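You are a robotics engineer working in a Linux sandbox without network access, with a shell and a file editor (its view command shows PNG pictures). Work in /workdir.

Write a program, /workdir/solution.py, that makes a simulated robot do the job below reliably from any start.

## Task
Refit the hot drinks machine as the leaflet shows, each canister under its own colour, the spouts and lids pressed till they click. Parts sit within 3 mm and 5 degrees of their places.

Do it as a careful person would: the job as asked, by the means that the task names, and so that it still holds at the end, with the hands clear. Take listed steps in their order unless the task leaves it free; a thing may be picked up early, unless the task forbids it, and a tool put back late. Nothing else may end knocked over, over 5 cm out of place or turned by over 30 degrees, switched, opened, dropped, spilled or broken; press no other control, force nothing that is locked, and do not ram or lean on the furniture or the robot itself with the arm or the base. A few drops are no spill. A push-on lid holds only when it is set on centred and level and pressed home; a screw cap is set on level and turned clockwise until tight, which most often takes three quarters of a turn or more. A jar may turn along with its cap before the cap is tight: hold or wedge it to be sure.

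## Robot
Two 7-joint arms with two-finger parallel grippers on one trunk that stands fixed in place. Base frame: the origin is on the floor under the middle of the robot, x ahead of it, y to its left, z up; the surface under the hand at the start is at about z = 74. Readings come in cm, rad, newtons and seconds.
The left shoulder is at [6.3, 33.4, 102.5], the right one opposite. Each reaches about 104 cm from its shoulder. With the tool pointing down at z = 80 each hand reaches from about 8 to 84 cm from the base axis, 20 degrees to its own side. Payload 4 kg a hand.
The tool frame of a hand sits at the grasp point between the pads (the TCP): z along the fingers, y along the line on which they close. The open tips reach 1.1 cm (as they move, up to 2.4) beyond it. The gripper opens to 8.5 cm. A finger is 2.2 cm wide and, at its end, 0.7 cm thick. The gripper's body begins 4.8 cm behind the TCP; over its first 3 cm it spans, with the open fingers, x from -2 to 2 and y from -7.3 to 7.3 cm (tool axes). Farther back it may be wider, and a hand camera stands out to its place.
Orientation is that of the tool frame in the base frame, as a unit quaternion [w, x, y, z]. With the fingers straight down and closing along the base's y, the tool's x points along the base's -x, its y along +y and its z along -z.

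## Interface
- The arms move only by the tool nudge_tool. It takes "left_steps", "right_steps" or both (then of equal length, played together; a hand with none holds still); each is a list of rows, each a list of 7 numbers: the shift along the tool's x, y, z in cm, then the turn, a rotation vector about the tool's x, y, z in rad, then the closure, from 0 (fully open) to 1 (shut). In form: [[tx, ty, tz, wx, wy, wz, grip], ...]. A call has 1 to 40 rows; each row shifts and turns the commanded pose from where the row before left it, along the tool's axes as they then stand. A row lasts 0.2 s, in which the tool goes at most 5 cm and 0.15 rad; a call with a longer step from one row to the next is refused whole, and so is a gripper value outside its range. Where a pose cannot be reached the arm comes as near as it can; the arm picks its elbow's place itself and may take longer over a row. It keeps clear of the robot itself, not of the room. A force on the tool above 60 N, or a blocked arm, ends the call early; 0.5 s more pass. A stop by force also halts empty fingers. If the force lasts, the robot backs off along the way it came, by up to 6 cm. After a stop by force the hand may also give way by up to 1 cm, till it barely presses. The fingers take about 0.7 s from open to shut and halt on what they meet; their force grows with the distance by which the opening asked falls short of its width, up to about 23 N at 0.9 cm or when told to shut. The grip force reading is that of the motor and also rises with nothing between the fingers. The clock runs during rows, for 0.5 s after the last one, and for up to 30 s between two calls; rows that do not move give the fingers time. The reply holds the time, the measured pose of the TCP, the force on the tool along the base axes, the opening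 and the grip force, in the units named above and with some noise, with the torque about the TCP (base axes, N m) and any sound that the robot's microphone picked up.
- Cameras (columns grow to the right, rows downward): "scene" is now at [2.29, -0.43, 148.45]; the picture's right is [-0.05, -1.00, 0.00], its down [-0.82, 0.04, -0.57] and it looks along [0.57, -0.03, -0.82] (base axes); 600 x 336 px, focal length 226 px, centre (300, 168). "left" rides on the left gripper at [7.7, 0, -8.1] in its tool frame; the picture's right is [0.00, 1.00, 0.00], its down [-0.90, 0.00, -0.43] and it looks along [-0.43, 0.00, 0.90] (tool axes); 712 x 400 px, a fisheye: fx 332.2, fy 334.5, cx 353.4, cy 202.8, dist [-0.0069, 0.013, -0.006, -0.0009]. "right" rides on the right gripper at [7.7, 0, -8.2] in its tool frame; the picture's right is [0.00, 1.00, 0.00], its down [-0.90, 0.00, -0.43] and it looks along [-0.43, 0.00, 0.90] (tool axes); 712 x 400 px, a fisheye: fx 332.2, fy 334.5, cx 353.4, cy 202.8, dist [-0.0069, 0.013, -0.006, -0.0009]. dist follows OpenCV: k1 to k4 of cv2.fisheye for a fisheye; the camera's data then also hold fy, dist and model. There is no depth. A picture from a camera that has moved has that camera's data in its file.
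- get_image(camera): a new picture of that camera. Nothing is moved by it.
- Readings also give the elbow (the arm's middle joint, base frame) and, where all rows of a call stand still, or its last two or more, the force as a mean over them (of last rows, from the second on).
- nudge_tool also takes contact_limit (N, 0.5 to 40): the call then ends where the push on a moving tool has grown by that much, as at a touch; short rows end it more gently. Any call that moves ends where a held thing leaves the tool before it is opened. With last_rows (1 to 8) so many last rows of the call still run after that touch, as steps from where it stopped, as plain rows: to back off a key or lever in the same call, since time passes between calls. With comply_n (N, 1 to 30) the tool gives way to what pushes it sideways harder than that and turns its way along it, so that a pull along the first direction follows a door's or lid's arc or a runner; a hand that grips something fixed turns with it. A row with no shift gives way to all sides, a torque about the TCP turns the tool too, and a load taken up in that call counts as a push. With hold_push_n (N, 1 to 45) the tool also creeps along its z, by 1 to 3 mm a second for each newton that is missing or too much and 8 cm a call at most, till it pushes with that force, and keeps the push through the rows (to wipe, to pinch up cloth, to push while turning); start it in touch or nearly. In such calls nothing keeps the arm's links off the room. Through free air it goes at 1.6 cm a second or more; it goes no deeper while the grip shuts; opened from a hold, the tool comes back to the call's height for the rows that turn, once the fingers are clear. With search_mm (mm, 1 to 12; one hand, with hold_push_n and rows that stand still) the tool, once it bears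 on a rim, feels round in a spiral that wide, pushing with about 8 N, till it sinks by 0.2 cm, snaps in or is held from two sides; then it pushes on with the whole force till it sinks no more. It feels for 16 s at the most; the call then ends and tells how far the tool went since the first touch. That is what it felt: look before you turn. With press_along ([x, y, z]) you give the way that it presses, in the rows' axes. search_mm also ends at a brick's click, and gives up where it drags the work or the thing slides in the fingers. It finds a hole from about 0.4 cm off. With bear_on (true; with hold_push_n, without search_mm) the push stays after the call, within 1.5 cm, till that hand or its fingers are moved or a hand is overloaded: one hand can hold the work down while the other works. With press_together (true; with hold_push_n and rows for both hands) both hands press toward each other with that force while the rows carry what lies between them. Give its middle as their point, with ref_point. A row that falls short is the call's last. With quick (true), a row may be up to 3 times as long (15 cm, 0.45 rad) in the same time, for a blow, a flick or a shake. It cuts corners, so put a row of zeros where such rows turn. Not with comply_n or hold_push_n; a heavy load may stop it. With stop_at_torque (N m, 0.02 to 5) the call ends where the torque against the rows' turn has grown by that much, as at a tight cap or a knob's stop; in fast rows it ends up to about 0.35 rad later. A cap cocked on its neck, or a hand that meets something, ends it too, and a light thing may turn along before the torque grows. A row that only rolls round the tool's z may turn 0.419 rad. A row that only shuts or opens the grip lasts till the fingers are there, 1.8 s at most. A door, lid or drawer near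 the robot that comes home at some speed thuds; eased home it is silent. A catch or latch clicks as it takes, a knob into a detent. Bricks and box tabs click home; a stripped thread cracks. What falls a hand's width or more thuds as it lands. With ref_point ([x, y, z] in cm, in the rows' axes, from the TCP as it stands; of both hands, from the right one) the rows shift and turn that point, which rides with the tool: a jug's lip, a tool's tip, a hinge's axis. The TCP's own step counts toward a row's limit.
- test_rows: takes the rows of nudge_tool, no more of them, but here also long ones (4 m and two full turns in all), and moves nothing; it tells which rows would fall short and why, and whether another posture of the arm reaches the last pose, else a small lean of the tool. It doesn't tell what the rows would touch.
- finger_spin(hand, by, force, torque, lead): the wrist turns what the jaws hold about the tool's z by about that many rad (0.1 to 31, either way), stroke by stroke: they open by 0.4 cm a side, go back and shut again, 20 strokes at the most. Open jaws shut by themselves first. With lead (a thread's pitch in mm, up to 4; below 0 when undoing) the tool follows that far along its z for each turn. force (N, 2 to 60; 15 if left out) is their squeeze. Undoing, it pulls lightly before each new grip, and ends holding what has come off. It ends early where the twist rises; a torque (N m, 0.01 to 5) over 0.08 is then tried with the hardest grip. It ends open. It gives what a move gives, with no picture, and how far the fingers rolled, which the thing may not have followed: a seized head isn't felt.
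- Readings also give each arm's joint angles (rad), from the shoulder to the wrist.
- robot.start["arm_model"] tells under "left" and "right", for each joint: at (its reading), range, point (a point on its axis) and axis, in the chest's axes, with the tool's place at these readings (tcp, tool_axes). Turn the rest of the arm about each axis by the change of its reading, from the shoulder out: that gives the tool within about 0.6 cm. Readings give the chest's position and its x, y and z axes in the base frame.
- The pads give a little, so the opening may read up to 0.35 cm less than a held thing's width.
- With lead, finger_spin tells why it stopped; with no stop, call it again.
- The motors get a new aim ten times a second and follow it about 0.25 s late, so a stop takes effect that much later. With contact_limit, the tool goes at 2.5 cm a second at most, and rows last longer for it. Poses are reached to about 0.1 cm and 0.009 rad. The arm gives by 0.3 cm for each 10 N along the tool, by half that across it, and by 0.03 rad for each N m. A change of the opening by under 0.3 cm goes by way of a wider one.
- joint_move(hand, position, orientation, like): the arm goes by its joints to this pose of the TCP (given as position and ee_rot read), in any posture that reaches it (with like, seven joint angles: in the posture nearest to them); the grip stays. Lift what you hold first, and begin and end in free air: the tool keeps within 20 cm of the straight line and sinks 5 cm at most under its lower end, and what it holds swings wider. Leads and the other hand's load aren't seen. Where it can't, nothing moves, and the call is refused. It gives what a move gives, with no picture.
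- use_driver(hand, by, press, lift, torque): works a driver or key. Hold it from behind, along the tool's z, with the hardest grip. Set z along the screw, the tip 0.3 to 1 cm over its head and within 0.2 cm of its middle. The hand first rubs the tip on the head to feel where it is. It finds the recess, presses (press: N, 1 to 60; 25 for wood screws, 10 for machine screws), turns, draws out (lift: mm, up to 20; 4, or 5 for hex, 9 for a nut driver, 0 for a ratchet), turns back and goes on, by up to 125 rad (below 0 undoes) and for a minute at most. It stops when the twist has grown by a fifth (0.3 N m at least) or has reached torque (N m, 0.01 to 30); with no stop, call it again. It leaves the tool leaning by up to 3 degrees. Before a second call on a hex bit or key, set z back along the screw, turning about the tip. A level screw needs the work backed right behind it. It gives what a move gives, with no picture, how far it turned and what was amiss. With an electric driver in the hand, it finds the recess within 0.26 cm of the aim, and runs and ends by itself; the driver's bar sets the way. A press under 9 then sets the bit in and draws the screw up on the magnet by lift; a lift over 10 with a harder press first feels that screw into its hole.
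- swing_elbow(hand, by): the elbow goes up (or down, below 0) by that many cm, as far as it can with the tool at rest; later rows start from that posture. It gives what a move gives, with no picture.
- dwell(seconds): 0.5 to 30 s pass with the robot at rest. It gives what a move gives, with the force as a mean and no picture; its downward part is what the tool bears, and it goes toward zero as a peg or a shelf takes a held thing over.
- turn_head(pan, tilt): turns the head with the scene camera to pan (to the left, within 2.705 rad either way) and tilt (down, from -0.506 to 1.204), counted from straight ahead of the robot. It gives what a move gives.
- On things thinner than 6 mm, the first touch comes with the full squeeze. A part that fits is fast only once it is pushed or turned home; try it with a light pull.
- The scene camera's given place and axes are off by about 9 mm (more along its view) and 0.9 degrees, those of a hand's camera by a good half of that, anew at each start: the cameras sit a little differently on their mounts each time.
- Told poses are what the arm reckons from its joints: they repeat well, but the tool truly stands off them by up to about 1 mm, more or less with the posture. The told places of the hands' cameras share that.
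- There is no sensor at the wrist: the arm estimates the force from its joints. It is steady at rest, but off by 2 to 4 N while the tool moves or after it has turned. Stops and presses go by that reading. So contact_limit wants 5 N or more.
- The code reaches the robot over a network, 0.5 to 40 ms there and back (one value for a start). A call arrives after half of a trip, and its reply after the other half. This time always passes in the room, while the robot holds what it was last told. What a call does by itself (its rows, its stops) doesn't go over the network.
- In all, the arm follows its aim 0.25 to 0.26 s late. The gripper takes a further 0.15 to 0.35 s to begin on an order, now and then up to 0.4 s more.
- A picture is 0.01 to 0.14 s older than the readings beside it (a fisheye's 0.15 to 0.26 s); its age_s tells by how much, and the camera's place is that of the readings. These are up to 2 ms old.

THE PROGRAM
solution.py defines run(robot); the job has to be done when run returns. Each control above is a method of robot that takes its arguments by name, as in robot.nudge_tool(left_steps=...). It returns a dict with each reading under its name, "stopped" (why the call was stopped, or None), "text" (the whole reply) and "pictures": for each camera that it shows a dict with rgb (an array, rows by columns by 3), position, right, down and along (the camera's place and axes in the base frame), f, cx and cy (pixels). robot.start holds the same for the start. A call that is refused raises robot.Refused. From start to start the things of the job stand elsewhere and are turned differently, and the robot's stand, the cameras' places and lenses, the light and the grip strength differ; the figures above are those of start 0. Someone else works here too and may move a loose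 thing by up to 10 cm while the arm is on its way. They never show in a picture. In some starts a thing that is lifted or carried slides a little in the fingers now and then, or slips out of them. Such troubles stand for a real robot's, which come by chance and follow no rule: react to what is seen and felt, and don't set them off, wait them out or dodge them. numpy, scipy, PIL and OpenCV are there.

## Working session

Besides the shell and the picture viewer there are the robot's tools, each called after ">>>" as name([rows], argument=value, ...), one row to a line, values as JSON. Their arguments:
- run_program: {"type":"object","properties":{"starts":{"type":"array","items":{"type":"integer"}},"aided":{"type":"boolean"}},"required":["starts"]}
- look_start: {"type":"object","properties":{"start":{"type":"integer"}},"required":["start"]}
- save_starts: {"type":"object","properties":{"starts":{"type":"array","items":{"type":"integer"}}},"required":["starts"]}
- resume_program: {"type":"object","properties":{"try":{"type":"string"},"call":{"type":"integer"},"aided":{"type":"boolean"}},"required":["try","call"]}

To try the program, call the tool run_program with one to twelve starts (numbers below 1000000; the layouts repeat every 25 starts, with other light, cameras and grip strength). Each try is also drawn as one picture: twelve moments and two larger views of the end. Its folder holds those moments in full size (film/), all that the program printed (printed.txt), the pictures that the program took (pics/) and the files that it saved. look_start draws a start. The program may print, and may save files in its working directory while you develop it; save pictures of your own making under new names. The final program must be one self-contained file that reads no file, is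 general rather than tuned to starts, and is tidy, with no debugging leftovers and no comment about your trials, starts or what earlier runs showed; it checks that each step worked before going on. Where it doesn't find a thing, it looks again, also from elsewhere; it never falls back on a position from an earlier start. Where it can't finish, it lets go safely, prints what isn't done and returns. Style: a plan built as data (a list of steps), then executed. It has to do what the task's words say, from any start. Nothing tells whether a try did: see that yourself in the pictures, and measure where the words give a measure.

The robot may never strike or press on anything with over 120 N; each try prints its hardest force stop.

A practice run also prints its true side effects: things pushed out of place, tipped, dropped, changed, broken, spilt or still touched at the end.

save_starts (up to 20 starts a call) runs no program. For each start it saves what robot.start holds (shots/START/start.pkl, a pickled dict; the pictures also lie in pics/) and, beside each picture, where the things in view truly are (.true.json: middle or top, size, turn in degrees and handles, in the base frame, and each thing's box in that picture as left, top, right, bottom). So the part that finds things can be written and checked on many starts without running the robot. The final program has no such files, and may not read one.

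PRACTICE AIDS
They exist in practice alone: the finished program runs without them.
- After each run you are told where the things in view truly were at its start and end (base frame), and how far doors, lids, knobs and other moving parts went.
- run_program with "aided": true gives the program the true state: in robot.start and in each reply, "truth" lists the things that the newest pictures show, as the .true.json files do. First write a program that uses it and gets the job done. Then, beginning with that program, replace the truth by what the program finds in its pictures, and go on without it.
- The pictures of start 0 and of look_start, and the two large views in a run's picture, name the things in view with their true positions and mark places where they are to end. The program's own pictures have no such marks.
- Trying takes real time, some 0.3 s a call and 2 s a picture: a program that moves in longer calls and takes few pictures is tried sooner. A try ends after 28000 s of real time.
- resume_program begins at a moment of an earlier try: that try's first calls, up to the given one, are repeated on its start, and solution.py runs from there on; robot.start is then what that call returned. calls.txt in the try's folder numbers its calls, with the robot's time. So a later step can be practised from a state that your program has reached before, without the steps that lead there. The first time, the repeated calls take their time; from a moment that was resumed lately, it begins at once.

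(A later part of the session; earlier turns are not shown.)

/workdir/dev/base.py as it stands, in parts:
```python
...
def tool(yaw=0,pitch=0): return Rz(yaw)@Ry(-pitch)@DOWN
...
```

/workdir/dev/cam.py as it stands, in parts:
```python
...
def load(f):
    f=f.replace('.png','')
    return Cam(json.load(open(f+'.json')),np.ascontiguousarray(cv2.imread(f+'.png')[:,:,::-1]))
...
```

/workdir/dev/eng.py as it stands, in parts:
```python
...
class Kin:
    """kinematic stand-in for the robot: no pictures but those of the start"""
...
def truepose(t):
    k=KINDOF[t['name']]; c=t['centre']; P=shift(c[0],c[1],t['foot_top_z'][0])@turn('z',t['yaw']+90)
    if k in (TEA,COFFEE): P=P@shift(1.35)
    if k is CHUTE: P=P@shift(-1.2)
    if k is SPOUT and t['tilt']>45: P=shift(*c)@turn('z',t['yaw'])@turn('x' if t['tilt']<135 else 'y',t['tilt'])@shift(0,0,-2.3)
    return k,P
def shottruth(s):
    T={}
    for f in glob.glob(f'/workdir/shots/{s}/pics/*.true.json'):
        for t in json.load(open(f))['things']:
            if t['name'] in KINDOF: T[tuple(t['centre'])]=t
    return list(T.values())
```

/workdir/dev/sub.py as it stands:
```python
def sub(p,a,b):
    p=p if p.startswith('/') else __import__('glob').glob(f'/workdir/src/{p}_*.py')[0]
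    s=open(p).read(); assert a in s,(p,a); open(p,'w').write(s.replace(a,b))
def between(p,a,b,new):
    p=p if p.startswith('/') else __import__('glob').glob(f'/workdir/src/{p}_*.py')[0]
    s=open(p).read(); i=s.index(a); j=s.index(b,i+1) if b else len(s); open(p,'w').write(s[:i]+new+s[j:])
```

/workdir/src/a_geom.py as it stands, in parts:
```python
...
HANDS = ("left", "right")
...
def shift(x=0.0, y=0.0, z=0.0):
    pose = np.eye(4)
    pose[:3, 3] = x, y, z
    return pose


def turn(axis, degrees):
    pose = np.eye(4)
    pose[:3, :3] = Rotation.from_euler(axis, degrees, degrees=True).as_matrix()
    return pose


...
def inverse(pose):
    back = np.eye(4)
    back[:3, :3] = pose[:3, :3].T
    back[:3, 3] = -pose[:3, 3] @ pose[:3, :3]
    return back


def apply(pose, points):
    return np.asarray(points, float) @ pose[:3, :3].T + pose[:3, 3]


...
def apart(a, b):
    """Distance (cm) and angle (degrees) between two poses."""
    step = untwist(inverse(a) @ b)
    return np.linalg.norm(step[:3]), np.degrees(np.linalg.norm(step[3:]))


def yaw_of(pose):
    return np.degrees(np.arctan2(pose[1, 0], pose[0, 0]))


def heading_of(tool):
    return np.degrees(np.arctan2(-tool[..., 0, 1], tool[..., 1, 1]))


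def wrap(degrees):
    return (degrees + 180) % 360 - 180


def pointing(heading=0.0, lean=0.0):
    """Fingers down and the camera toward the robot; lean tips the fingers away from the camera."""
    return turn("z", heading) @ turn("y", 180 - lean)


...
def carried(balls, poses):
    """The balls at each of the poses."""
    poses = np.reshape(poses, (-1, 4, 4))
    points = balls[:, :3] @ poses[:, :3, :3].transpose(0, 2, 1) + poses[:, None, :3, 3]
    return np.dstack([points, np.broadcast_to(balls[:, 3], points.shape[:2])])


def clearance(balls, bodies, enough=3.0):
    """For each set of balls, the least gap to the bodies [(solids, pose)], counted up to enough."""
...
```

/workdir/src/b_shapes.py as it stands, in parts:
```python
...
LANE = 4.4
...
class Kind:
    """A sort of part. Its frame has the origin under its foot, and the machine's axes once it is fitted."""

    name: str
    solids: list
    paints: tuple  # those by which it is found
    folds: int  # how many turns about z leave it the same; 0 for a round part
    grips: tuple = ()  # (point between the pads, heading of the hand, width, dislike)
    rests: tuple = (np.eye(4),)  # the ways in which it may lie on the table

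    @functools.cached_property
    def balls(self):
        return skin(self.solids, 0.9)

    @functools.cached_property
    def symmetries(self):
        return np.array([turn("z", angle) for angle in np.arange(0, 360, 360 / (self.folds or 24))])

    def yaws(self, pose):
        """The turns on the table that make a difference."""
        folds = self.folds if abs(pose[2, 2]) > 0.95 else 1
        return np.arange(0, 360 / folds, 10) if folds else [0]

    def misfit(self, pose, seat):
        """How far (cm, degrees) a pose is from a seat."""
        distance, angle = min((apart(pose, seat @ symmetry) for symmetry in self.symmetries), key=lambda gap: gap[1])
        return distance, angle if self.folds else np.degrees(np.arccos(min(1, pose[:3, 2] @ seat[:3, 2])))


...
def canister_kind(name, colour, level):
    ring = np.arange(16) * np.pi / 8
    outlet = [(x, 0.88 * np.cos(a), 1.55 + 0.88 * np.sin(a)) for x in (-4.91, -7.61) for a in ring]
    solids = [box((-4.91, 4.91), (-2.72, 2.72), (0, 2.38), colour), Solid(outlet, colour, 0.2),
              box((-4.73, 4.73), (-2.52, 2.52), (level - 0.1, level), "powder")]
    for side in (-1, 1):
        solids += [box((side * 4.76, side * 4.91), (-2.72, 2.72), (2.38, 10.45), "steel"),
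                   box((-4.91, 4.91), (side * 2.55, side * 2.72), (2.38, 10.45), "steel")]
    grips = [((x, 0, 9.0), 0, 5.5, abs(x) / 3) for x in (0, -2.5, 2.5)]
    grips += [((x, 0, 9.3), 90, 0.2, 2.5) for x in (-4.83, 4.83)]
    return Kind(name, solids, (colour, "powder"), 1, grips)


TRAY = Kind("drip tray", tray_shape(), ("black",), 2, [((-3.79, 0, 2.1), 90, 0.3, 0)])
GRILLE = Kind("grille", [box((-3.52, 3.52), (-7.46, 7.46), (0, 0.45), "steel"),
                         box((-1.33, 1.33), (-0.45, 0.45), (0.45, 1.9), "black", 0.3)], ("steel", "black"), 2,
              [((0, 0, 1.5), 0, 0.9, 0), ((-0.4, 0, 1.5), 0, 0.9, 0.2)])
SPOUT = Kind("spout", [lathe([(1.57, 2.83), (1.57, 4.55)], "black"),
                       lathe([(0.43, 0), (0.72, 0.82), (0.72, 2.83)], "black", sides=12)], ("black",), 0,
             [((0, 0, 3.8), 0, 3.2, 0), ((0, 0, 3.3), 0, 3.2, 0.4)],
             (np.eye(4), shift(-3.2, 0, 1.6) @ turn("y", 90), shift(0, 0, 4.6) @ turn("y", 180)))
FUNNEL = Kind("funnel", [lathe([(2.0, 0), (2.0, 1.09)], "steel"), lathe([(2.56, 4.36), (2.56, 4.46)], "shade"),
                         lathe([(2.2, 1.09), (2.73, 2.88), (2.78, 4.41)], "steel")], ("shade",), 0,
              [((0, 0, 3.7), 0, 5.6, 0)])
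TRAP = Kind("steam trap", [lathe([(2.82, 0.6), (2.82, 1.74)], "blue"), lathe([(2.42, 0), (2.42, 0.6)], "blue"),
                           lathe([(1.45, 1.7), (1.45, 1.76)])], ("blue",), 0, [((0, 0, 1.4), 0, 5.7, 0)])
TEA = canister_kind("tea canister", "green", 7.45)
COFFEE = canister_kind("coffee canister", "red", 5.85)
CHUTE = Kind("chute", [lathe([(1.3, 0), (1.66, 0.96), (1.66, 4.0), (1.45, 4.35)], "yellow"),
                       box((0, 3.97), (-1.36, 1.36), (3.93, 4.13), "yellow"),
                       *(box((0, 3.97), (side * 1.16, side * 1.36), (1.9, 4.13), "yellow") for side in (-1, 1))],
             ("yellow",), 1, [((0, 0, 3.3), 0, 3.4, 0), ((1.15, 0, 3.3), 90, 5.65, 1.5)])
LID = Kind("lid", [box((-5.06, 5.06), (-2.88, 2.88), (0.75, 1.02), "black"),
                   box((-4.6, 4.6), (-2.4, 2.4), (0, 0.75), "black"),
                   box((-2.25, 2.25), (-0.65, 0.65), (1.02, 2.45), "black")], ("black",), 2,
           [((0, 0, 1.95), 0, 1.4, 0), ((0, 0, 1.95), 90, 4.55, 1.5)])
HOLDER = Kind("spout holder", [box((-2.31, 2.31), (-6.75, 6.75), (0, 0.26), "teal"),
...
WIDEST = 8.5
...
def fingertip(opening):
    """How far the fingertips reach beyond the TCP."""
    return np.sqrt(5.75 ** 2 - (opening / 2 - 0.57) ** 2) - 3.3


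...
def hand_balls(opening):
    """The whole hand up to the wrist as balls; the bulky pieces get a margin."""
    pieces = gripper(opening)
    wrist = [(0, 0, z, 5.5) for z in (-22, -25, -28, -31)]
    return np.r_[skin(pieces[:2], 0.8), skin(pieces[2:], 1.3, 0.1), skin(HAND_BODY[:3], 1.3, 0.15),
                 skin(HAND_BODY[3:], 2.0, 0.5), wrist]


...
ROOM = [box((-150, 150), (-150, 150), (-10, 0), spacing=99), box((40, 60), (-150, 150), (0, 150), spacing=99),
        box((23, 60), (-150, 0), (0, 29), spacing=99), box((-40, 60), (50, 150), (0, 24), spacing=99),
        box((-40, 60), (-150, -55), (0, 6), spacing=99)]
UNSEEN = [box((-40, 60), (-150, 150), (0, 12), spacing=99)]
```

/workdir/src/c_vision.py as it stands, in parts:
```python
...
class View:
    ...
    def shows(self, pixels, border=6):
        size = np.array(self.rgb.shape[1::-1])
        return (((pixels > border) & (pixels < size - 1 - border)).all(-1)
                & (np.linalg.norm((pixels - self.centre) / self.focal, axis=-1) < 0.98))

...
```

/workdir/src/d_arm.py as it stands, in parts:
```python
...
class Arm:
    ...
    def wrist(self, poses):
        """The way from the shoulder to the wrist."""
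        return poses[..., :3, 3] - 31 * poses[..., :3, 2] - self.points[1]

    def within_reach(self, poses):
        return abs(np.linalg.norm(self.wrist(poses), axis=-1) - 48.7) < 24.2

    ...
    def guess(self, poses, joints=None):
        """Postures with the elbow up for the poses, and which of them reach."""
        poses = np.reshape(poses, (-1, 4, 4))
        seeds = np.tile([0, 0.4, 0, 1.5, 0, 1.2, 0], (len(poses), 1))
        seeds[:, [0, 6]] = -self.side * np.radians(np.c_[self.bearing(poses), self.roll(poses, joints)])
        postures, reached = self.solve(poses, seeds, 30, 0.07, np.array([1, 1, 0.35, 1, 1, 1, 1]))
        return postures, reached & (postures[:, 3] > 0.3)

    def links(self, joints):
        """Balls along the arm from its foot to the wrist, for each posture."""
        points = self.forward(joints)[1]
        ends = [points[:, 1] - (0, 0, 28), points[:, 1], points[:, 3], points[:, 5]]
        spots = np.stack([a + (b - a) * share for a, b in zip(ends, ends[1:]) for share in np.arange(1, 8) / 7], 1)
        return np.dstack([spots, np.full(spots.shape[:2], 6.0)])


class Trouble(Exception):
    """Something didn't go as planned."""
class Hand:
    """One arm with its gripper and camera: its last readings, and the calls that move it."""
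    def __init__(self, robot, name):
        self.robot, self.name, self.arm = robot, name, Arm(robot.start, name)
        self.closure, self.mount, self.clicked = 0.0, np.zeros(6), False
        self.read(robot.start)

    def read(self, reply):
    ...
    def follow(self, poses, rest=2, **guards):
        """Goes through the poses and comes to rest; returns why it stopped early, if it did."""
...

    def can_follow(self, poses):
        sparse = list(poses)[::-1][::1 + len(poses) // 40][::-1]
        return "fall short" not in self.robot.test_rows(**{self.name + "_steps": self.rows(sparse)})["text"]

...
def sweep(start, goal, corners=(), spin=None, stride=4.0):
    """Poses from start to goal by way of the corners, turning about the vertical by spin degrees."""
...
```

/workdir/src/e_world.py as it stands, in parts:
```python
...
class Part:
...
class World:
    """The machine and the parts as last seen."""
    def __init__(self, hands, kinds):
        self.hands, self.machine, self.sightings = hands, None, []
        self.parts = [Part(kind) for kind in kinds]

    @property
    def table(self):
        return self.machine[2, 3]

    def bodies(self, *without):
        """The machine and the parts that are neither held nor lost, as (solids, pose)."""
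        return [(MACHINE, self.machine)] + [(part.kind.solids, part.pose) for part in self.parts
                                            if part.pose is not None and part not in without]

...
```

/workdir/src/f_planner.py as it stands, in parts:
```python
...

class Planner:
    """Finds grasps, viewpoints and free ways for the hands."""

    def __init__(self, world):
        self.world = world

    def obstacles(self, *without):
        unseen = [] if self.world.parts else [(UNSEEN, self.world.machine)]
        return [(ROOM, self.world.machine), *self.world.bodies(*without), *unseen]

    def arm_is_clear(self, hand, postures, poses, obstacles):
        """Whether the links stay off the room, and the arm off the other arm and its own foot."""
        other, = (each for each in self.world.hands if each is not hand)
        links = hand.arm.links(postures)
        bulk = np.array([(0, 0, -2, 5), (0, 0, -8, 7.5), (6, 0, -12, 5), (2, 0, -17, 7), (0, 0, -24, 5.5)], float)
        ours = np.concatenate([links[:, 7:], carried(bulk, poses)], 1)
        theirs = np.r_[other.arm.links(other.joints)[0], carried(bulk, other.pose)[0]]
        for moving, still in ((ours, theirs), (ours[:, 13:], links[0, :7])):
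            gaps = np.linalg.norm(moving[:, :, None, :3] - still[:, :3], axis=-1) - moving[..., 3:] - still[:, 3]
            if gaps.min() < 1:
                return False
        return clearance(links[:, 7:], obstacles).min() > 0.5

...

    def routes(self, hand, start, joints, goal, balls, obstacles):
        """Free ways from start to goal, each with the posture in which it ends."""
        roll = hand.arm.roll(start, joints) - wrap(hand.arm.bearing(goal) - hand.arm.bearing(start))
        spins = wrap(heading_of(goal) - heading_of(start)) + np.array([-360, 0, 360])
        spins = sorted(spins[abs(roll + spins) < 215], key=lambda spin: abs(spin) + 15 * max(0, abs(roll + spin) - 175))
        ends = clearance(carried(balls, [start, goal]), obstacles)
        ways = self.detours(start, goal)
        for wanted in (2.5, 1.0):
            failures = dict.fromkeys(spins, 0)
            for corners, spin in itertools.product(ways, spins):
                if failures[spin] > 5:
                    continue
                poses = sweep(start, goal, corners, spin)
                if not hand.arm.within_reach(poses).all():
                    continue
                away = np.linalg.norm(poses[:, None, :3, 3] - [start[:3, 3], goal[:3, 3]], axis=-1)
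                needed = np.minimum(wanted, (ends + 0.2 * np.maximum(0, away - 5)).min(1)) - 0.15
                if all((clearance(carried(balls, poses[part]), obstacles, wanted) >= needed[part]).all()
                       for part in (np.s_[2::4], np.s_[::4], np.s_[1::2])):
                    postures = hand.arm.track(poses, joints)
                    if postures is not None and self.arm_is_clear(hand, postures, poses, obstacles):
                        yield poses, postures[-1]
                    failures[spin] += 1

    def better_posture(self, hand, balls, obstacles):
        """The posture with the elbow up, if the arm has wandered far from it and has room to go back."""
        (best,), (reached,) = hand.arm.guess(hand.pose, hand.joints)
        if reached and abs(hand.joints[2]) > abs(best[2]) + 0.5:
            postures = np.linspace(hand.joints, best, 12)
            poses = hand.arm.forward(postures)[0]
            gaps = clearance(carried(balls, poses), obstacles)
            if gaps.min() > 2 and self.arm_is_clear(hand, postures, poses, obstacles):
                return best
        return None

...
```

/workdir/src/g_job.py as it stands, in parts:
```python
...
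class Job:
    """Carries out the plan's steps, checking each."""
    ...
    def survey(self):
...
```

```bash
cd /workdir/dev && export OMP_NUM_THREADS=1 && cat > e1.py <<'E'
from sub import *
sub('f','''class Planner:
    """Finds grasps, viewpoints and free ways for the hands."""
''','''class Pilot:
    """Finds viewpoints and free ways for the hands."""
''')
sub('f','''        unseen = [] if self.world.parts else [(UNSEEN, self.world.machine)]
''','''        unseen = [(UNSEEN, self.world.machine)] if self.world.worktop is None else []
''')
sub('f','''        """Whether the links stay off the room, and the arm off the other arm and its own foot."""
        other, = (each for each in self.world.hands if each is not hand)
''','''        """Whether the links stay off the room, and the arm off its own foot and the other arm."""
''')
between('f','        theirs = np.r_','            gaps = np.linalg.norm(moving','''        pairs = [(ours[:, 13:], links[0, :7])]
        if other:
            pairs.append((ours, np.r_[other.arm.links(other.joints)[0], carried(bulk, other.pose)[0]]))
        for moving, still in pairs:
''')
sub('f','def arm_is_clear(self, hand, postures, poses, obstacles):','def arm_is_clear(self, hand, postures, poses, obstacles, other=None):')
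sub('f','def routes(self, hand, start, joints, goal, balls, obstacles):','def routes(self, hand, start, joints, goal, balls, obstacles, other=None):')
sub('f','if postures is not None and self.arm_is_clear(hand, postures, poses, obstacles):','if postures is not None and self.arm_is_clear(hand, postures, poses, obstacles, other):')
sub('f','if gaps.min() > 2 and self.arm_is_clear(hand, postures, poses, obstacles):','if gaps.min() > 2 and self.arm_is_clear(hand, postures, poses, obstacles, self.world.other(hand)):')
sub('e','''        self.hands, self.machine, self.sightings = hands, None, []
        self.parts = [Part(kind) for kind in kinds]
''','''        self.hands, self.machine, self.sightings = hands, None, []
        self.parts = [Part(kind) for kind in kinds]
        self.worktop = None  # the stretch of the table that is known to bear things

    def other(self, hand):
        return self.hands[1 - self.hands.index(hand)]

    @property
    def loose(self):
        return [part for part in self.parts if part.pose is not None and part.step is None]
''')
sub('d','''        self.closure, self.mount, self.clicked = 0.0, np.zeros(6), False
''','''        self.closure, self.mount, self.clicked = 0.0, np.zeros(6), False
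        self.load, self.grasp = None, None
''')
sub('d','''    def can_follow(self''','''    def glide(self, goal, corners=(), stride=0.5, limit=7):
        """Goes slowly to a near pose, and stops at a touch; returns why it stopped, if it did."""
        return self.follow(sweep(self.pose, goal, corners, stride=stride), contact_limit=limit)

    def feel(self, force, way, **search):
        """Presses that way (in the base's axes) with the force."""
        return self.follow([], 5, hold_push_n=force, press_along=(way @ self.pose[:3, :3]).tolist(), **search)

    def balls(self):
        """The hand and its load, in the tool frame."""
        balls = hand_balls(round(self.opening, 1))
        return np.r_[balls, carried(self.load.kind.balls, inverse(self.grasp.tool))[0]] if self.load else balls

    def can_follow(self''')
E
python3 e1.py; cd ../src; git status >/dev/null 2>&1; mv g_job.py h_job.py; mv h_plan.py i_plan.py
cat > g_grasps.py <<'E'
# ---------------------------------------------------------------- grasps and moves

LEANS = (0, 8, 16, 24, 32, 40, 48, 58, 70, 90, 110, 122, 135, 148, 164, 180)
BITES = {1.4: 0.0, 1.0: 0.2, 0.65: 0.5, 0.35: 1.2}  # how far the fingertips reach past the grip's point: dislike
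LIFT = ((0, 0, 6), (0, 0, 1.5))
HOVER = 7.0


@dataclass(eq=False)
class Grasp:
    tool: np.ndarray  # the TCP in the part's frame
    point: tuple  # the point between the pads
    width: float
    cost: float = 0.0


@dataclass(eq=False)
class Stance:
    """A hand at a part that stands somewhere."""

    hand: Hand
    grasp: Grasp
    tool: np.ndarray
    way: np.ndarray  # poses of the tool by which the part comes in, the outermost first
    opening: float  # of the jaws when they come or go
    joints: np.ndarray  # at the outermost pose
    cost: float

    @property
    def part(self):
        return self.tool @ inverse(self.grasp.tool)


@dataclass(eq=False)
class Move:
    part: Part
    pick: Stance
    place: Stance
    final: bool = True

    @property
    def cost(self):
        return self.pick.cost + self.place.cost + self.pick.grasp.cost


@functools.lru_cache(maxsize=None)
def grasps(kind):
    """All the ways to hold a part of that kind."""
    found = []
    leans = sorted({wrap(sign * lean) for lean in LEANS for sign in (1, -1)})
    for point, heading, width, dislike in kind.grips:
        flips = (0, 180) if kind.folds == 1 or point[0] else (0,)
        options = [Grasp(shift(*point) @ pointing(heading + flip, lean) @ shift(0, 0, bite - fingertip(width)),
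                         point, width, dislike + cost) for flip in flips for lean in leans for bite, cost in BITES.items()]
        gaps = clearance(carried(hand_balls(round(width + 0.7, 1)), [grasp.tool for grasp in options]),
                         [(kind.solids, np.eye(4))])
        found += [grasp for grasp, gap in zip(options, gaps) if gap > 0.2]
    return found


def lean_cost(pose, grasp):
    lean = np.degrees(np.arccos(np.clip(-(pose @ grasp.tool)[2, 2], -1, 1)))
    return lean / 60 + (lean / 50) ** 4 if lean < 72 else np.inf


def posture_cost(arm, joints):
    """Dislike of joints near their ends, a stretched elbow and a straight wrist."""
    slack = np.minimum(joints - arm.low, arm.high - joints).min(-1)
    return (4 * np.maximum(0, 0.3 - slack) + 3 * np.maximum(0, 0.7 - joints[..., 3])
            + 3 * np.maximum(0, 0.35 - abs(joints[..., 5])) + 0.3 * abs(joints[..., 2]))


class Planner(Pilot):
    """Chooses which hand takes which part how, and where to."""

    def __init__(self, world):
        super().__init__(world)
        self.failures, self.known = [], {}

    def ease(self, kind, grasp, tools, way, obstacles):
        """For each pose of the hand at a part: the dislike of how tight it is there, and how wide to open."""
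        width, offsets = round(grasp.width, 1), np.array([shift(*offset) for offset in way])
        costs, openings = np.full(len(tools), np.inf), np.zeros(len(tools))
        shut = hand_balls(width)
        for k in np.flatnonzero(clearance(carried(shut[::6], tools), obstacles, 0.2) > 0.1):
            path = np.concatenate([offsets, (offsets[:-1] + offsets[1:]) / 2, [np.eye(4)]]) @ tools[k]
            if clearance(carried(shut, path), obstacles, 0.2).min() < 0.1:
                continue
            back = tools[k] @ np.array([shift(0, 0, -depth) for depth in (0, 1.5, 3.5, HOVER)])
            for play, dislike in ((2.0, 0), (1.1, 0.4)) if width else ((0, 0),):
                balls = hand_balls(round(min(width + play, WIDEST), 1))
                bulk = clearance(carried(balls[balls[:, 3] > 0], back), obstacles, 1.2).min()
                pads = clearance(carried(balls[balls[:, 3] == 0], back), obstacles, 0.5).min()
                own = clearance(carried(balls, grasp.tool), [(kind.solids, np.eye(4))], 0.3)[0] if width else 1
                cost = dislike + 1.2 * (1.2 - bulk) + 1.5 * (0.5 - pads)
                if min(bulk, pads, own) > 0.15 and cost < costs[k]:
                    costs[k], openings[k] = cost, width + play
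                    if cost < 0.4:
                        break
        return costs, openings

    def stances(self, kind, pose, grasp, way, obstacles, hands):
        """For each of the hands that can hold the part so at that pose, its best stance."""
        way = np.array(way, float) @ self.world.machine[:3, :3].T
        tools = pose @ kind.symmetries @ grasp.tool
        tools = tools[(tools[:, 2, 2] < -0.3) & np.any([hand.arm.within_reach(tools) for hand in hands], 0)]
        costs, openings = self.ease(kind, grasp, tools, way, obstacles)
        tools, openings, costs = (values[np.isfinite(costs)] for values in (tools, openings, costs))
        costs = costs + [lean_cost(tool @ inverse(grasp.tool), grasp) + abs(heading_of(tool)) / 400 for tool in tools]
        best = {}
        for hand in hands if len(tools) else ():
            poses = np.stack([shift(*way[0]) @ tools, tools, tools @ shift(0, 0, -HOVER)], 1)
            joints, reached = hand.arm.guess(poses)
            joints, reached = joints.reshape(-1, 3, 7), reached.reshape(-1, 3)
            total = costs + posture_cost(hand.arm, joints).max(1) + np.maximum(0, -hand.arm.side * tools[:, 1, 3]) / 60
            total += [sum(1.5 for name, tool in self.failures if name == hand.name
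                          and np.all(np.array(apart(tool, each)) < (1.5, 12))) for each in tools]
            good = reached.all(1) & (np.ptp(joints, axis=1).max(1) < 1.2)
            for k in sorted(np.flatnonzero(good), key=total.__getitem__):
                if self.arm_is_clear(hand, joints[k], poses[k], obstacles):
                    best[hand] = Stance(hand, grasp, tools[k], np.array([shift(*offset) for offset in way]) @ tools[k],
                                        openings[k], joints[k, 0], total[k])
                    break
        return best

    def stances_of(self, part, pose, grasp, way):
        """The stances at a part as if it stood at the pose, remembered while one plan is made."""
        key = part, pose.tobytes(), grasp, way
        if key not in self.known:
            self.known[key] = self.stances(part.kind, pose, grasp, way, self.obstacles(part), self.world.hands)
        return self.known[key]

    def transfer(self, part, start, way_out, goal, way_in):
        """The best move of a part from the start to the goal in one grasp, if there is one."""
        kind, best = part.kind, None
        floors = {grasp: grasp.cost + sum(min(lean_cost(pose @ symmetry, grasp) for symmetry in kind.symmetries[::3])
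                                          for pose in (start, goal)) for grasp in grasps(kind)}
        for grasp in sorted(floors, key=floors.get):
            if floors[grasp] + 0.9 > (best.cost if best else 9):
                break
            for hand, pick in self.stances_of(part, start, grasp, way_out).items():
                place = self.stances_of(part, goal, grasp, way_in).get(hand)
                if place and Move(part, pick, place).cost < (best.cost if best else 9):
                    balls = np.r_[hand_balls(round(grasp.width, 1)), carried(kind.balls, inverse(grasp.tool))[0]]
                    if next(self.routes(hand, pick.way[0], pick.joints, place.way[0], balls, self.obstacles(part)), None):
                        best = Move(part, pick, place)
        return best

    def spots(self, part, near, shunned=()):
        """Poses at which the part could be put down with room around it, the handiest first."""
        world, kind = self.world, part.kind
        grid = apply(world.machine, np.c_[np.mgrid[-24:24:2.5, -50:50:2.5].reshape(2, -1).T, np.zeros(800)])
        grid = grid[(grid[:, :2] @ world.worktop[:, :2].T + world.worktop[:, 2]).max(1) < -1]
        for point in shunned:
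            grid = grid[np.linalg.norm(grid[:, :2] - point[:2], axis=1) > 17]
        columns = np.dstack([grid[:, None] + [(0, 0, 0.2), (0, 0, 1.5), (0, 0, 11.5)], np.zeros((len(grid), 3))])
        room = clearance(columns, world.bodies(part) + [(ROOM[1:], world.machine)], 20)
        room -= np.hypot(*kind.balls[:, :2].T).max()
        costs = np.linalg.norm(grid[:, :2] - near[:2], axis=1) / 20 + np.maximum(0, 7 - room) / 1.5
        chosen = []
        for k in np.argsort(costs):
            if room[k] > 1 and len(chosen) < 6 and all(np.linalg.norm(grid[k] - spot) > 9 for spot in chosen):
                chosen.append(grid[k])
                for rest in kind.rests[:2]:
                    for yaw in kind.yaws(rest)[::6]:
                        yield shift(*grid[k]) @ turn("z", yaw + yaw_of(world.machine)) @ rest

    def put_aside(self, part, way_out, step=None, shunned=()):
        """The best move of a part to a free spot; given a step, to one from which it can be fitted."""
        world, options = self.world, []
        near = (part.pose[:3, 3] + world.machine[:3, 3]) / 2 - (10, 0, 0) if step else part.pose[:3, 3]
        for spot in self.spots(part, near, shunned):
            first = self.transfer(part, part.pose, way_out, spot, LIFT)
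            second = first and step and self.transfer(part, spot, LIFT, step.goal(world), step.way)
            if first and (second or not step):
                first.final = False
                options.append((first.cost + (second.cost if second else 0), first))
                if len(options) == 4:
                    break
        return min(options, key=lambda option: option[0], default=(np.inf, None))

    def can_hold(self, part, pose, way, without):
        obstacles = self.obstacles(part, *without)
        if clearance(carried(part.kind.balls, pose), [(other.kind.solids, other.pose) for other in self.world.loose
                                                      if other is not part and other not in without]) < 0.4 \\
                and pose is not part.pose:
            return False
        return any(self.stances(part.kind, pose, grasp, way, obstacles, self.world.hands)
                   for grasp in sorted(grasps(part.kind), key=lambda grasp: lean_cost(pose, grasp) + grasp.cost))

    def plan(self, parts, step):
        """The next move toward a step: a part to its seat, to a better place first, or a neighbour out of the way."""
        world, goal, self.known = self.world, step.goal(self.world), {}
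        ways = {part: step.way if apart(part.pose, goal)[0] < 4 else LIFT for part in parts}
        free = [part for part in parts if self.can_hold(part, goal, step.way, ())
                and self.can_hold(part, part.pose, ways[part], ())]
        direct = [self.transfer(part, part.pose, ways[part], goal, step.way) for part in free]
        options = [(move.cost, move) for move in direct if move]
        if all(cost > 5.5 for cost, _ in options):
            options += [self.put_aside(part, ways[part], step) for part in free]
        cost, move = min(options, key=lambda option: option[0], default=(np.inf, None))
        if move:
            return move
        for part, (pose, way) in ((part, end) for part in parts for end in ((goal, step.way), (part.pose, ways[part]))):
            others = sorted((other for other in world.loose if other is not part and other.kind.grips),
                            key=lambda other: clearance(carried(part.kind.balls, pose), [(other.kind.solids, other.pose)], 30))
            count = next((count for count in range(4) if self.can_hold(part, pose, way, others[:count])), 0)
            if count:
                cost, move = self.put_aside(others[count - 1], LIFT, shunned=(goal[:3, 3], part.pose[:3, 3]))
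                if move:
                    return move
        raise Trouble(f"no way to take the {step.kind.name} to its place")
E
cat > i_plan.py <<'E'
# ---------------------------------------------------------------- the plan

@dataclass(frozen=True)
class Step:
    """One part to its seat, as the leaflet shows. Places are in the machine's frame."""

    kind: Kind
    seat: tuple
    way: tuple  # the offsets by which it comes in; the last is just over the seat
    onto: Kind = None  # the part that takes it
    clicks: bool = False
    slides: float = 0.0  # how far in front of its seat it is set down, to be pushed home

    def goal(self, world):
        return world.machine @ shift(*self.seat) @ shift(-self.slides)


def from_above(height):
    return (0, 0, height + 4), (0, 0, height)


LANES = (LANE, -LANE)
PLAN = [Step(TRAY, (-2.05, 0, 1.2), from_above(1.8), slides=3.8),
        Step(GRILLE, (-2.05, 0, 3.1), ((-6.5, 0, 3.5), (-3, 0, 1.6), (0, 0, 1.4)), onto=TRAY),
        *(Step(SPOUT, (0, y, 9.6), from_above(3.8), clicks=True) for y in LANES),
        *(Step(FUNNEL, (0, y, 13.4), from_above(2.0), onto=SPOUT) for y in LANES),
        *(Step(TRAP, (0, y, 17.2), from_above(1.8), onto=FUNNEL) for y in LANES),
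        Step(TEA, (10.22, LANE, 19.6), from_above(2.0)),
        Step(COFFEE, (10.22, -LANE, 19.6), from_above(2.0)),
        *(Step(CHUTE, (0, y, 18.3), from_above(2.8), onto=TRAP) for y in LANES),
        Step(LID, (10.22, LANE, 29.5), from_above(1.8), onto=TEA, clicks=True),
        Step(LID, (10.22, -LANE, 29.5), from_above(1.8), onto=COFFEE, clicks=True)]


def run(robot):
    job = Job(robot)
    job.survey()
E
cd ../dev; cat > plantest.py <<'E'
from eng import *
import time
M=pickle.load(open('machines.pkl','rb'))
def trueworld(s):
    start=pickle.load(open(f'/workdir/shots/{s}/start.pkl','rb')); K=Kin(start); hands=[Hand(K,h) for h in HANDS]
    T=[truepose(t) for t in shottruth(s)]; W=World(hands,[k for k,p in T]); W.machine=shift(*M[s])
    for part,(k,p) in zip(W.parts,T): part.pose=p
    W.worktop=ConvexHull([p.pose[:2,3] for p in W.parts]).equations
    return W
def desc(st): return '%d/%d'%(heading_of(st.tool),np.degrees(np.arctan2(-st.tool[2,0],-st.tool[2,2])))
def run1(s):
    W=trueworld(s); P=Planner(W); out=[f'{s}:']; t0=time.time()
    for step in PLAN:
        for k in range(4):
            parts=[p for p in W.loose if p.kind is step.kind]; t=time.time()
            try: m=P.plan(parts,step)
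            except Trouble as e: out.append(f'FAIL({step.kind.name})'); parts[0].pose=step.goal(W); parts[0].step=step; break
            m.part.pose=m.place.part
            if VERBOSE or m.cost>4.5 or not m.final or time.time()-t>10: out.append(f"{'' if m.final else 'ASIDE '}{m.part.kind.name[:5]} {m.pick.hand.name[0]} {desc(m.pick)}>{desc(m.place)} w{m.pick.grasp.width} g{m.pick.grasp.cost:.1f} c{m.cost:.1f} {time.time()-t:.0f}s;")
            if m.final: m.part.step=step; m.part.pose=m.part.pose if not step.slides else W.machine@shift(*step.seat); break
    return ' '.join(out)+f' [{time.time()-t0:.0f}s]'
VERBOSE='-v' in sys.argv
if __name__=='__main__':
    from multiprocessing import Pool
    for o in Pool(2).imap(run1,[int(a) for a in sys.argv[1:] if a!='-v'] or range(25)): print(o,flush=True)
E
timeout 550 python3 plantest.py -v 0 2
```

```text
Traceback (most recent call last):
  File "/workdir/dev/plantest.py", line 1, in <module>
    from eng import *
  File "/workdir/dev/eng.py", line 2, in <module>
    for _f in sorted(glob.glob('/workdir/src/[a-z]_*.py')): exec(compile(open(_f).read(),_f,'exec'))
                                                                 ~~~~~~~^^^^^^^^^^^^^^^^^^^^^^^^^^^
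  File "/workdir/src/g_grasps.py", line 185
    if other is not part and other not in without]) < 0.4 \\
                                                           ^
SyntaxError: unexpected character after line continuation character
```

```bash
cd /workdir/dev && export OMP_NUM_THREADS=1 && python3 - <<'E'
from sub import *
between('g','    def can_hold','    def plan(','''    def can_hold(self, part, pose, way, without=()):
        """Whether the part has room at the pose, and some hand can hold it there."""
        others = [(other.kind.solids, other.pose) for other in self.world.loose if other not in (part, *without)]
        if pose is not part.pose:
            path = [pose @ shift(*offset) for offset in (*way, (0, 0, 0))]
            if clearance(carried(part.kind.balls, path), others).min() < 0.2:
                return False
        return any(self.stances(part.kind, pose, grasp, way, self.obstacles(part, *without), self.world.hands)
                   for grasp in sorted(grasps(part.kind), key=lambda grasp: lean_cost(pose, grasp) + grasp.cost))

''')
sub('g','self.can_hold(part, goal, step.way, ())','self.can_hold(part, goal, step.way)')
sub('g','self.can_hold(part, part.pose, ways[part], ())','self.can_hold(part, part.pose, ways[part])')
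E
timeout 550 python3 plantest.py -v 0 2
```

```text
0: FAIL(drip tray) FAIL(grille) spout r 23/0>0/0 w3.2 g0.5 c0.6 4s; spout r 25/0>0/0 w3.2 g0.5 c0.6 2s; funne r -21/0>0/0 w5.6 g0.0 c0.1 2s; funne r -24/0>0/0 w5.6 g0.0 c0.1 1s; steam r -26/-8>-14/-8 w5.7 g0.2 c0.7 5s; steam r -69/-8>0/-8 w5.7 g0.2 c1.6 2s; tea c l 163/7>0/7 w5.5 g0.0 c0.8 3s; coffe r -178/7>0/7 w5.5 g0.2 c2.3 5s; chute l 87/0>0/0 w3.4 g0.2 c1.0 2s; chute l -129/0>0/0 w3.4 g1.2 c2.4 1s; lid l 74/-15>180/-15 w1.4 g1.2 c2.4 2s; lid l 172/-15>180/-15 w1.4 g1.2 c3.7 2s; [33s]
2: FAIL(drip tray) FAIL(grille) spout l 3/16>0/16 w3.2 g1.2 c2.2 4s; spout l 21/16>0/16 w3.2 g1.2 c2.2 1s; funne r -9/0>0/0 w5.6 g0.0 c0.8 2s; funne l 90/16>0/16 w5.6 g0.0 c0.9 1s; steam l -3/-8>14/-8 w5.7 g0.2 c0.6 3s; steam r -17/-8>0/-8 w5.7 g0.2 c0.7 1s; tea c l -100/16>89/16 w0.2 g2.7 c3.7 6s; coffe l -8/0>0/0 w5.5 g0.0 c0.7 2s; chute l -179/7>0/7 w3.4 g0.0 c0.9 3s; chute r -73/7>0/7 w3.4 g0.0 c1.3 1s; lid l 174/0>0/0 w1.4 g0.5 c1.4 1s; lid l -70/0>0/0 w1.4 g0.5 c2.1 0s; [27s]
```

```bash
cd /workdir/dev && export OMP_NUM_THREADS=1 && cat > t.py <<'E'
from plantest import *
W=trueworld(0); P=Planner(W)
for step in PLAN[:2]:
    part=[p for p in W.parts if p.kind is step.kind][0]; G=grasps(part.kind); print(len(G))
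    print(P.can_hold(part,step.goal(W),step.way),P.can_hold(part,part.pose,LIFT))
    for g in G:
        t=step.goal(W)@g.tool; l=np.degrees(np.arctan2(-t[2,0],-t[2,2]))
        if abs(l)<45 and (step.kind is GRILLE and l>0 or abs(l)<10):
            B=hand_balls(round(g.width,1)); B2=hand_balls(round(g.width+1.1,1))
            print(round(heading_of(t)),round(l),g.cost,[clearance(carried(B,shift(*o)@t),P.obstacles(part)).round(2)[0] for o in ((0,0,0),*step.way)],clearance(carried(B2,t),P.obstacles(part)))
    part.pose=W.machine@shift(*step.seat); part.step=step
E
python3 t.py | sed 's/np.float64//g'
```

```text
96
False True
90 -8 0.0 [(-0.01), (1.66), (-0.18)] [-0.152]
90 -8 0.2 [(-0.1), (1.84), (-0.18)] [-0.272]
90 -8 0.5 [(-0.1), (2.0), (-0.12)] [-0.292]
90 -8 1.2 [(-0.18), (2.22), (0.18)] [-0.352]
90 0 0.0 [(-0.01), (1.81), (-0.18)] [-0.152]
90 0 0.2 [(-0.09), (1.84), (-0.12)] [-0.272]
90 0 0.5 [(-0.13), (2.19), (0.23)] [-0.272]
90 0 1.2 [(-0.14), (2.24), (0.53)] [-0.352]
90 8 0.0 [(-0.06), (1.59), (-0.18)] [-0.152]
90 8 0.2 [(-0.1), (1.93), (-0.18)] [-0.272]
90 8 0.5 [(-0.13), (2.21), (-0.12)] [-0.292]
90 8 1.2 [(-0.18), (2.21), (0.18)] [-0.352]
-90 -8 0.0 [(-0.01), (1.66), (-0.18)] [-0.152]
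-90 -8 0.2 [(-0.1), (1.84), (-0.18)] [-0.272]
-90 -8 0.5 [(-0.1), (2.0), (-0.12)] [-0.292]
-90 -8 1.2 [(-0.18), (2.22), (0.18)] [-0.352]
-90 0 0.0 [(-0.01), (1.81), (-0.18)] [-0.152]
-90 0 0.2 [(-0.09), (1.84), (-0.12)] [-0.272]
-90 0 0.5 [(-0.13), (2.19), (0.23)] [-0.272]
-90 0 1.2 [(-0.14), (2.24), (0.53)] [-0.352]
-90 8 0.0 [(-0.06), (1.59), (-0.18)] [-0.152]
-90 8 0.2 [(-0.1), (1.93), (-0.18)] [-0.272]
-90 8 0.5 [(-0.13), (2.21), (-0.12)] [-0.292]
-90 8 1.2 [(-0.18), (2.21), (0.18)] [-0.352]
30
False True
0 -8 0.5 [(-1.09), (2.3), (-0.55), (-1.01)] [-1.087]
0 -8 1.2 [(-1.13), (2.3), (-0.56), (-1.0)] [-1.129]
0 0 0.5 [(-0.7), (3.0), (-0.19), (-0.68)] [-0.626]
0 0 1.2 [(-0.72), (3.0), (-0.19), (-0.55)] [-0.724]
0 8 0.5 [(-0.64), (3.0), (0.43), (-0.61)] [-0.696]
0 8 1.2 [(-0.67), (3.0), (0.45), (-0.7)] [-0.591]
0 16 1.2 [(-0.67), (3.0), (0.89), (-0.59)] [-0.667]
0 24 1.2 [(-0.33), (3.0), (1.4), (-0.59)] [-0.302]
0 -8 0.7 [(-0.69), (2.7), (-0.55), (-0.69)] [-0.687]
0 -8 1.4 [(-0.73), (2.66), (-0.56), (-0.65)] [-0.729]
0 0 0.7 [(-0.7), (3.0), (0.17), (-0.68)] [-0.626]
0 0 1.4 [(-0.72), (3.0), (0.18), (-0.55)] [-0.724]
0 8 0.7 [(-0.64), (3.0), (0.8), (-0.61)] [-0.696]
0 8 1.4 [(-0.65), (3.0), (0.85), (-0.7)] [-0.591]
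0 16 1.4 [(-0.67), (3.0), (1.24), (-0.59)] [-0.667]
0 24 1.4 [(0.02), (3.0), (1.68), (-0.36)] [-0.013]
180 -8 0.7 [(-2.12), (3.0), (0.8), (-2.12)] [-2.124]
180 -8 1.4 [(-2.08), (3.0), (0.85), (-2.08)] [-2.082]
180 0 0.7 [(-3.57), (2.93), (-0.57), (-3.57)] [-3.57]
180 0 1.4 [(-3.57), (2.93), (-0.57), (-3.57)] [-3.57]
180 8 0.7 [(-5.09), (1.13), (-2.09), (-4.82)] [-5.095]
180 8 1.4 [(-4.87), (1.09), (-2.14), (-4.87)] [-4.865]
180 16 1.4 [(-6.48), (-0.52), (-3.48), (-5.94)] [-6.48]
180 24 1.4 [(-6.78), (-1.87), (-5.02), (-6.78)] [-6.781]
```

```bash
cd /workdir/dev && export OMP_NUM_THREADS=1 && python3 - <<'E'
from sub import *
sub('b','''@dataclass(eq=False)
class Kind:''','''@dataclass(frozen=True)
class Grip:
    """Two opposite faces by which a part can be held."""

    width: float
    heights: tuple
    half_length: float = 0.05
    x: float = 0.0
    heading: float = 0.0
    dislike: float = 0.0


@dataclass(eq=False)
class Kind:''')
sub('b','''    grips: tuple = ()  # (point between the pads, heading of the hand, width, dislike)
''','''    grips: tuple = ()
''')
between('b','    grips = [((x, 0, 9.0)','    return Kind(name','''    grips = [Grip(5.5, (7, 10.45), 2, x, dislike=abs(x) / 3) for x in (0, -2.5, 2.5)]
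    grips += [Grip(0.2, (7.6, 10.45), 2, x, 90, 2.5) for x in (-4.83, 4.83)]
''')
sub('b','[((-3.79, 0, 2.1), 90, 0.3, 0)]','[Grip(0.3, (0.3, 2.55), 2, -3.79, 90)]')
sub('b','[((0, 0, 1.5), 0, 0.9, 0), ((-0.4, 0, 1.5), 0, 0.9, 0.2)]','[Grip(0.9, (0.45, 1.9), 1.3)]')
sub('b','[((0, 0, 3.8), 0, 3.2, 0), ((0, 0, 3.3), 0, 3.2, 0.4)]','[Grip(3.2, (2.85, 4.5))]')
sub('b','[((0, 0, 3.7), 0, 5.6, 0)]','[Grip(5.6, (2.9, 4.45))]')
sub('b','[((0, 0, 1.4), 0, 5.7, 0)]','[Grip(5.7, (0.6, 1.75))]')
sub('b','[((0, 0, 3.3), 0, 3.4, 0), ((1.15, 0, 3.3), 90, 5.65, 1.5)]','[Grip(3.4, (1, 4.1)), Grip(5.65, (1.9, 4.1), 1, 1.15, 90, 1.5)]')
sub('b','[((0, 0, 1.95), 0, 1.4, 0), ((0, 0, 1.95), 90, 4.55, 1.5)]','[Grip(1.4, (1.02, 2.45), 2), Grip(4.55, (1.02, 2.45), 0.5, 0, 90, 1.5)]')
between('g','BITES =','LIFT =','''BITES = (2.0, 1.4, 1.05, 0.75, 0.5, 0.25, 0.0)  # how far the fingertips reach past the point between the pads
''')
between('g','    leans = sorted({wrap','def lean_cost','''    for grip in kind.grips:
        (low, high), options = grip.heights, []
        face = np.array([(x, 0, z) for x in np.linspace(-1, 1, 21) * grip.half_length for z in np.arange(low, high, 0.05)])
        for lean, bite in itertools.product(sorted({wrap(way * lean) for lean in LEANS for way in (1, -1)}), BITES):
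            level = high - 0.5 if abs(lean) <= 90 else low + 0.3
            tips = shift(0, 0, level) @ pointing(0, lean) @ shift(0, 0, bite)
            across, _, along = apply(inverse(tips), face).T
            covered = face[(abs(across) < 1.1) & (along < 0), 2]
            cover = np.ptp(covered) if len(covered) else 0
            cost = grip.dislike + 2 * max(0, 1.5 - cover) ** 2 + 0.2 * (BITES[0] - bite)
            for flip in ((0, 180) if kind.folds == 1 or grip.x else (0,)) if cover > 0.5 else ():
                tool = shift(grip.x) @ turn("z", grip.heading + flip) @ tips @ shift(0, 0, -fingertip(grip.width))
                options.append(Grasp(tool, (grip.x, 0, level), grip.width, cost))
        gaps = clearance(carried(hand_balls(round(grip.width + 0.7, 1)), [grasp.tool for grasp in options]),
                         [(kind.solids, np.eye(4))])
        found += [grasp for grasp, gap in zip(options, gaps) if gap > 0.16]
    return found


''')
between('i','    slides: float','def from_above','''    slides: float = 0.0  # how far in front of its seat it is set down, to be pushed home

    def home(self, world):
        return world.machine @ shift(*self.seat)

    def goal(self, world):
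        """Where the hand brings it; what slides is tipped a little, to keep the hand off the shelf."""
        return self.home(world) @ (shift(-self.slides, 0, 0.17) @ turn("y", -8) if self.slides else np.eye(4))


''')
sub('i','from_above(1.8), slides=3.8','((-1.5, 0, 6), (-0.3, 0, 1.7)), slides=3.5')
E
timeout 550 python3 plantest.py -v 0 2
```

```text
0: drip  r -88/0>89/0 w0.3 g0.1 c1.5 6s; grill l 1/40>0/40 w0.9 g0.7 c3.4 1s; spout r 23/0>0/0 w3.2 g0.2 c0.4 3s; spout r 25/0>0/0 w3.2 g0.2 c0.3 1s; funne r -21/0>0/0 w5.6 g0.0 c0.1 2s; funne r -24/0>0/0 w5.6 g0.0 c0.1 1s; steam r -26/-8>-14/-8 w5.7 g0.6 c1.0 6s; steam r -69/-8>0/-8 w5.7 g0.6 c2.0 2s; tea c l 163/7>0/7 w5.5 g0.0 c0.9 4s; coffe r -178/7>0/7 w5.5 g0.3 c2.0 6s; chute l -129/0>0/0 w3.4 g0.2 c0.8 2s; chute l 87/0>0/0 w3.4 g0.1 c1.1 1s; lid l 74/-15>180/-15 w1.4 g0.5 c1.7 2s; lid l 172/-24>180/-24 w1.4 g0.8 c2.6 3s; [40s]
2: drip  r 92/0>-90/0 w0.3 g0.1 c1.8 7s; grill r -7/40>0/40 w0.9 g0.7 c3.7 2s; spout l 21/16>0/16 w3.2 g0.4 c1.6 3s; spout l 3/16>0/16 w3.2 g0.4 c1.6 1s; funne r -9/0>0/0 w5.6 g0.0 c0.8 2s; funne l 90/16>14/16 w5.6 g0.0 c1.1 1s; steam l -3/-8>14/-8 w5.7 g0.6 c1.0 3s; steam r -17/-8>0/-8 w5.7 g0.6 c1.1 2s; tea c l -100/16>89/16 w0.2 g2.5 c3.5 9s; coffe l -8/0>0/0 w5.5 g0.0 c0.6 3s; chute l -179/0>0/0 w3.4 g0.2 c1.0 3s; chute r -73/0>0/0 w3.4 g0.2 c1.2 1s; lid l 174/0>0/0 w1.4 g0.4 c1.4 2s; lid l -70/16>0/16 w1.4 g0.5 c1.8 1s; [39s]
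```

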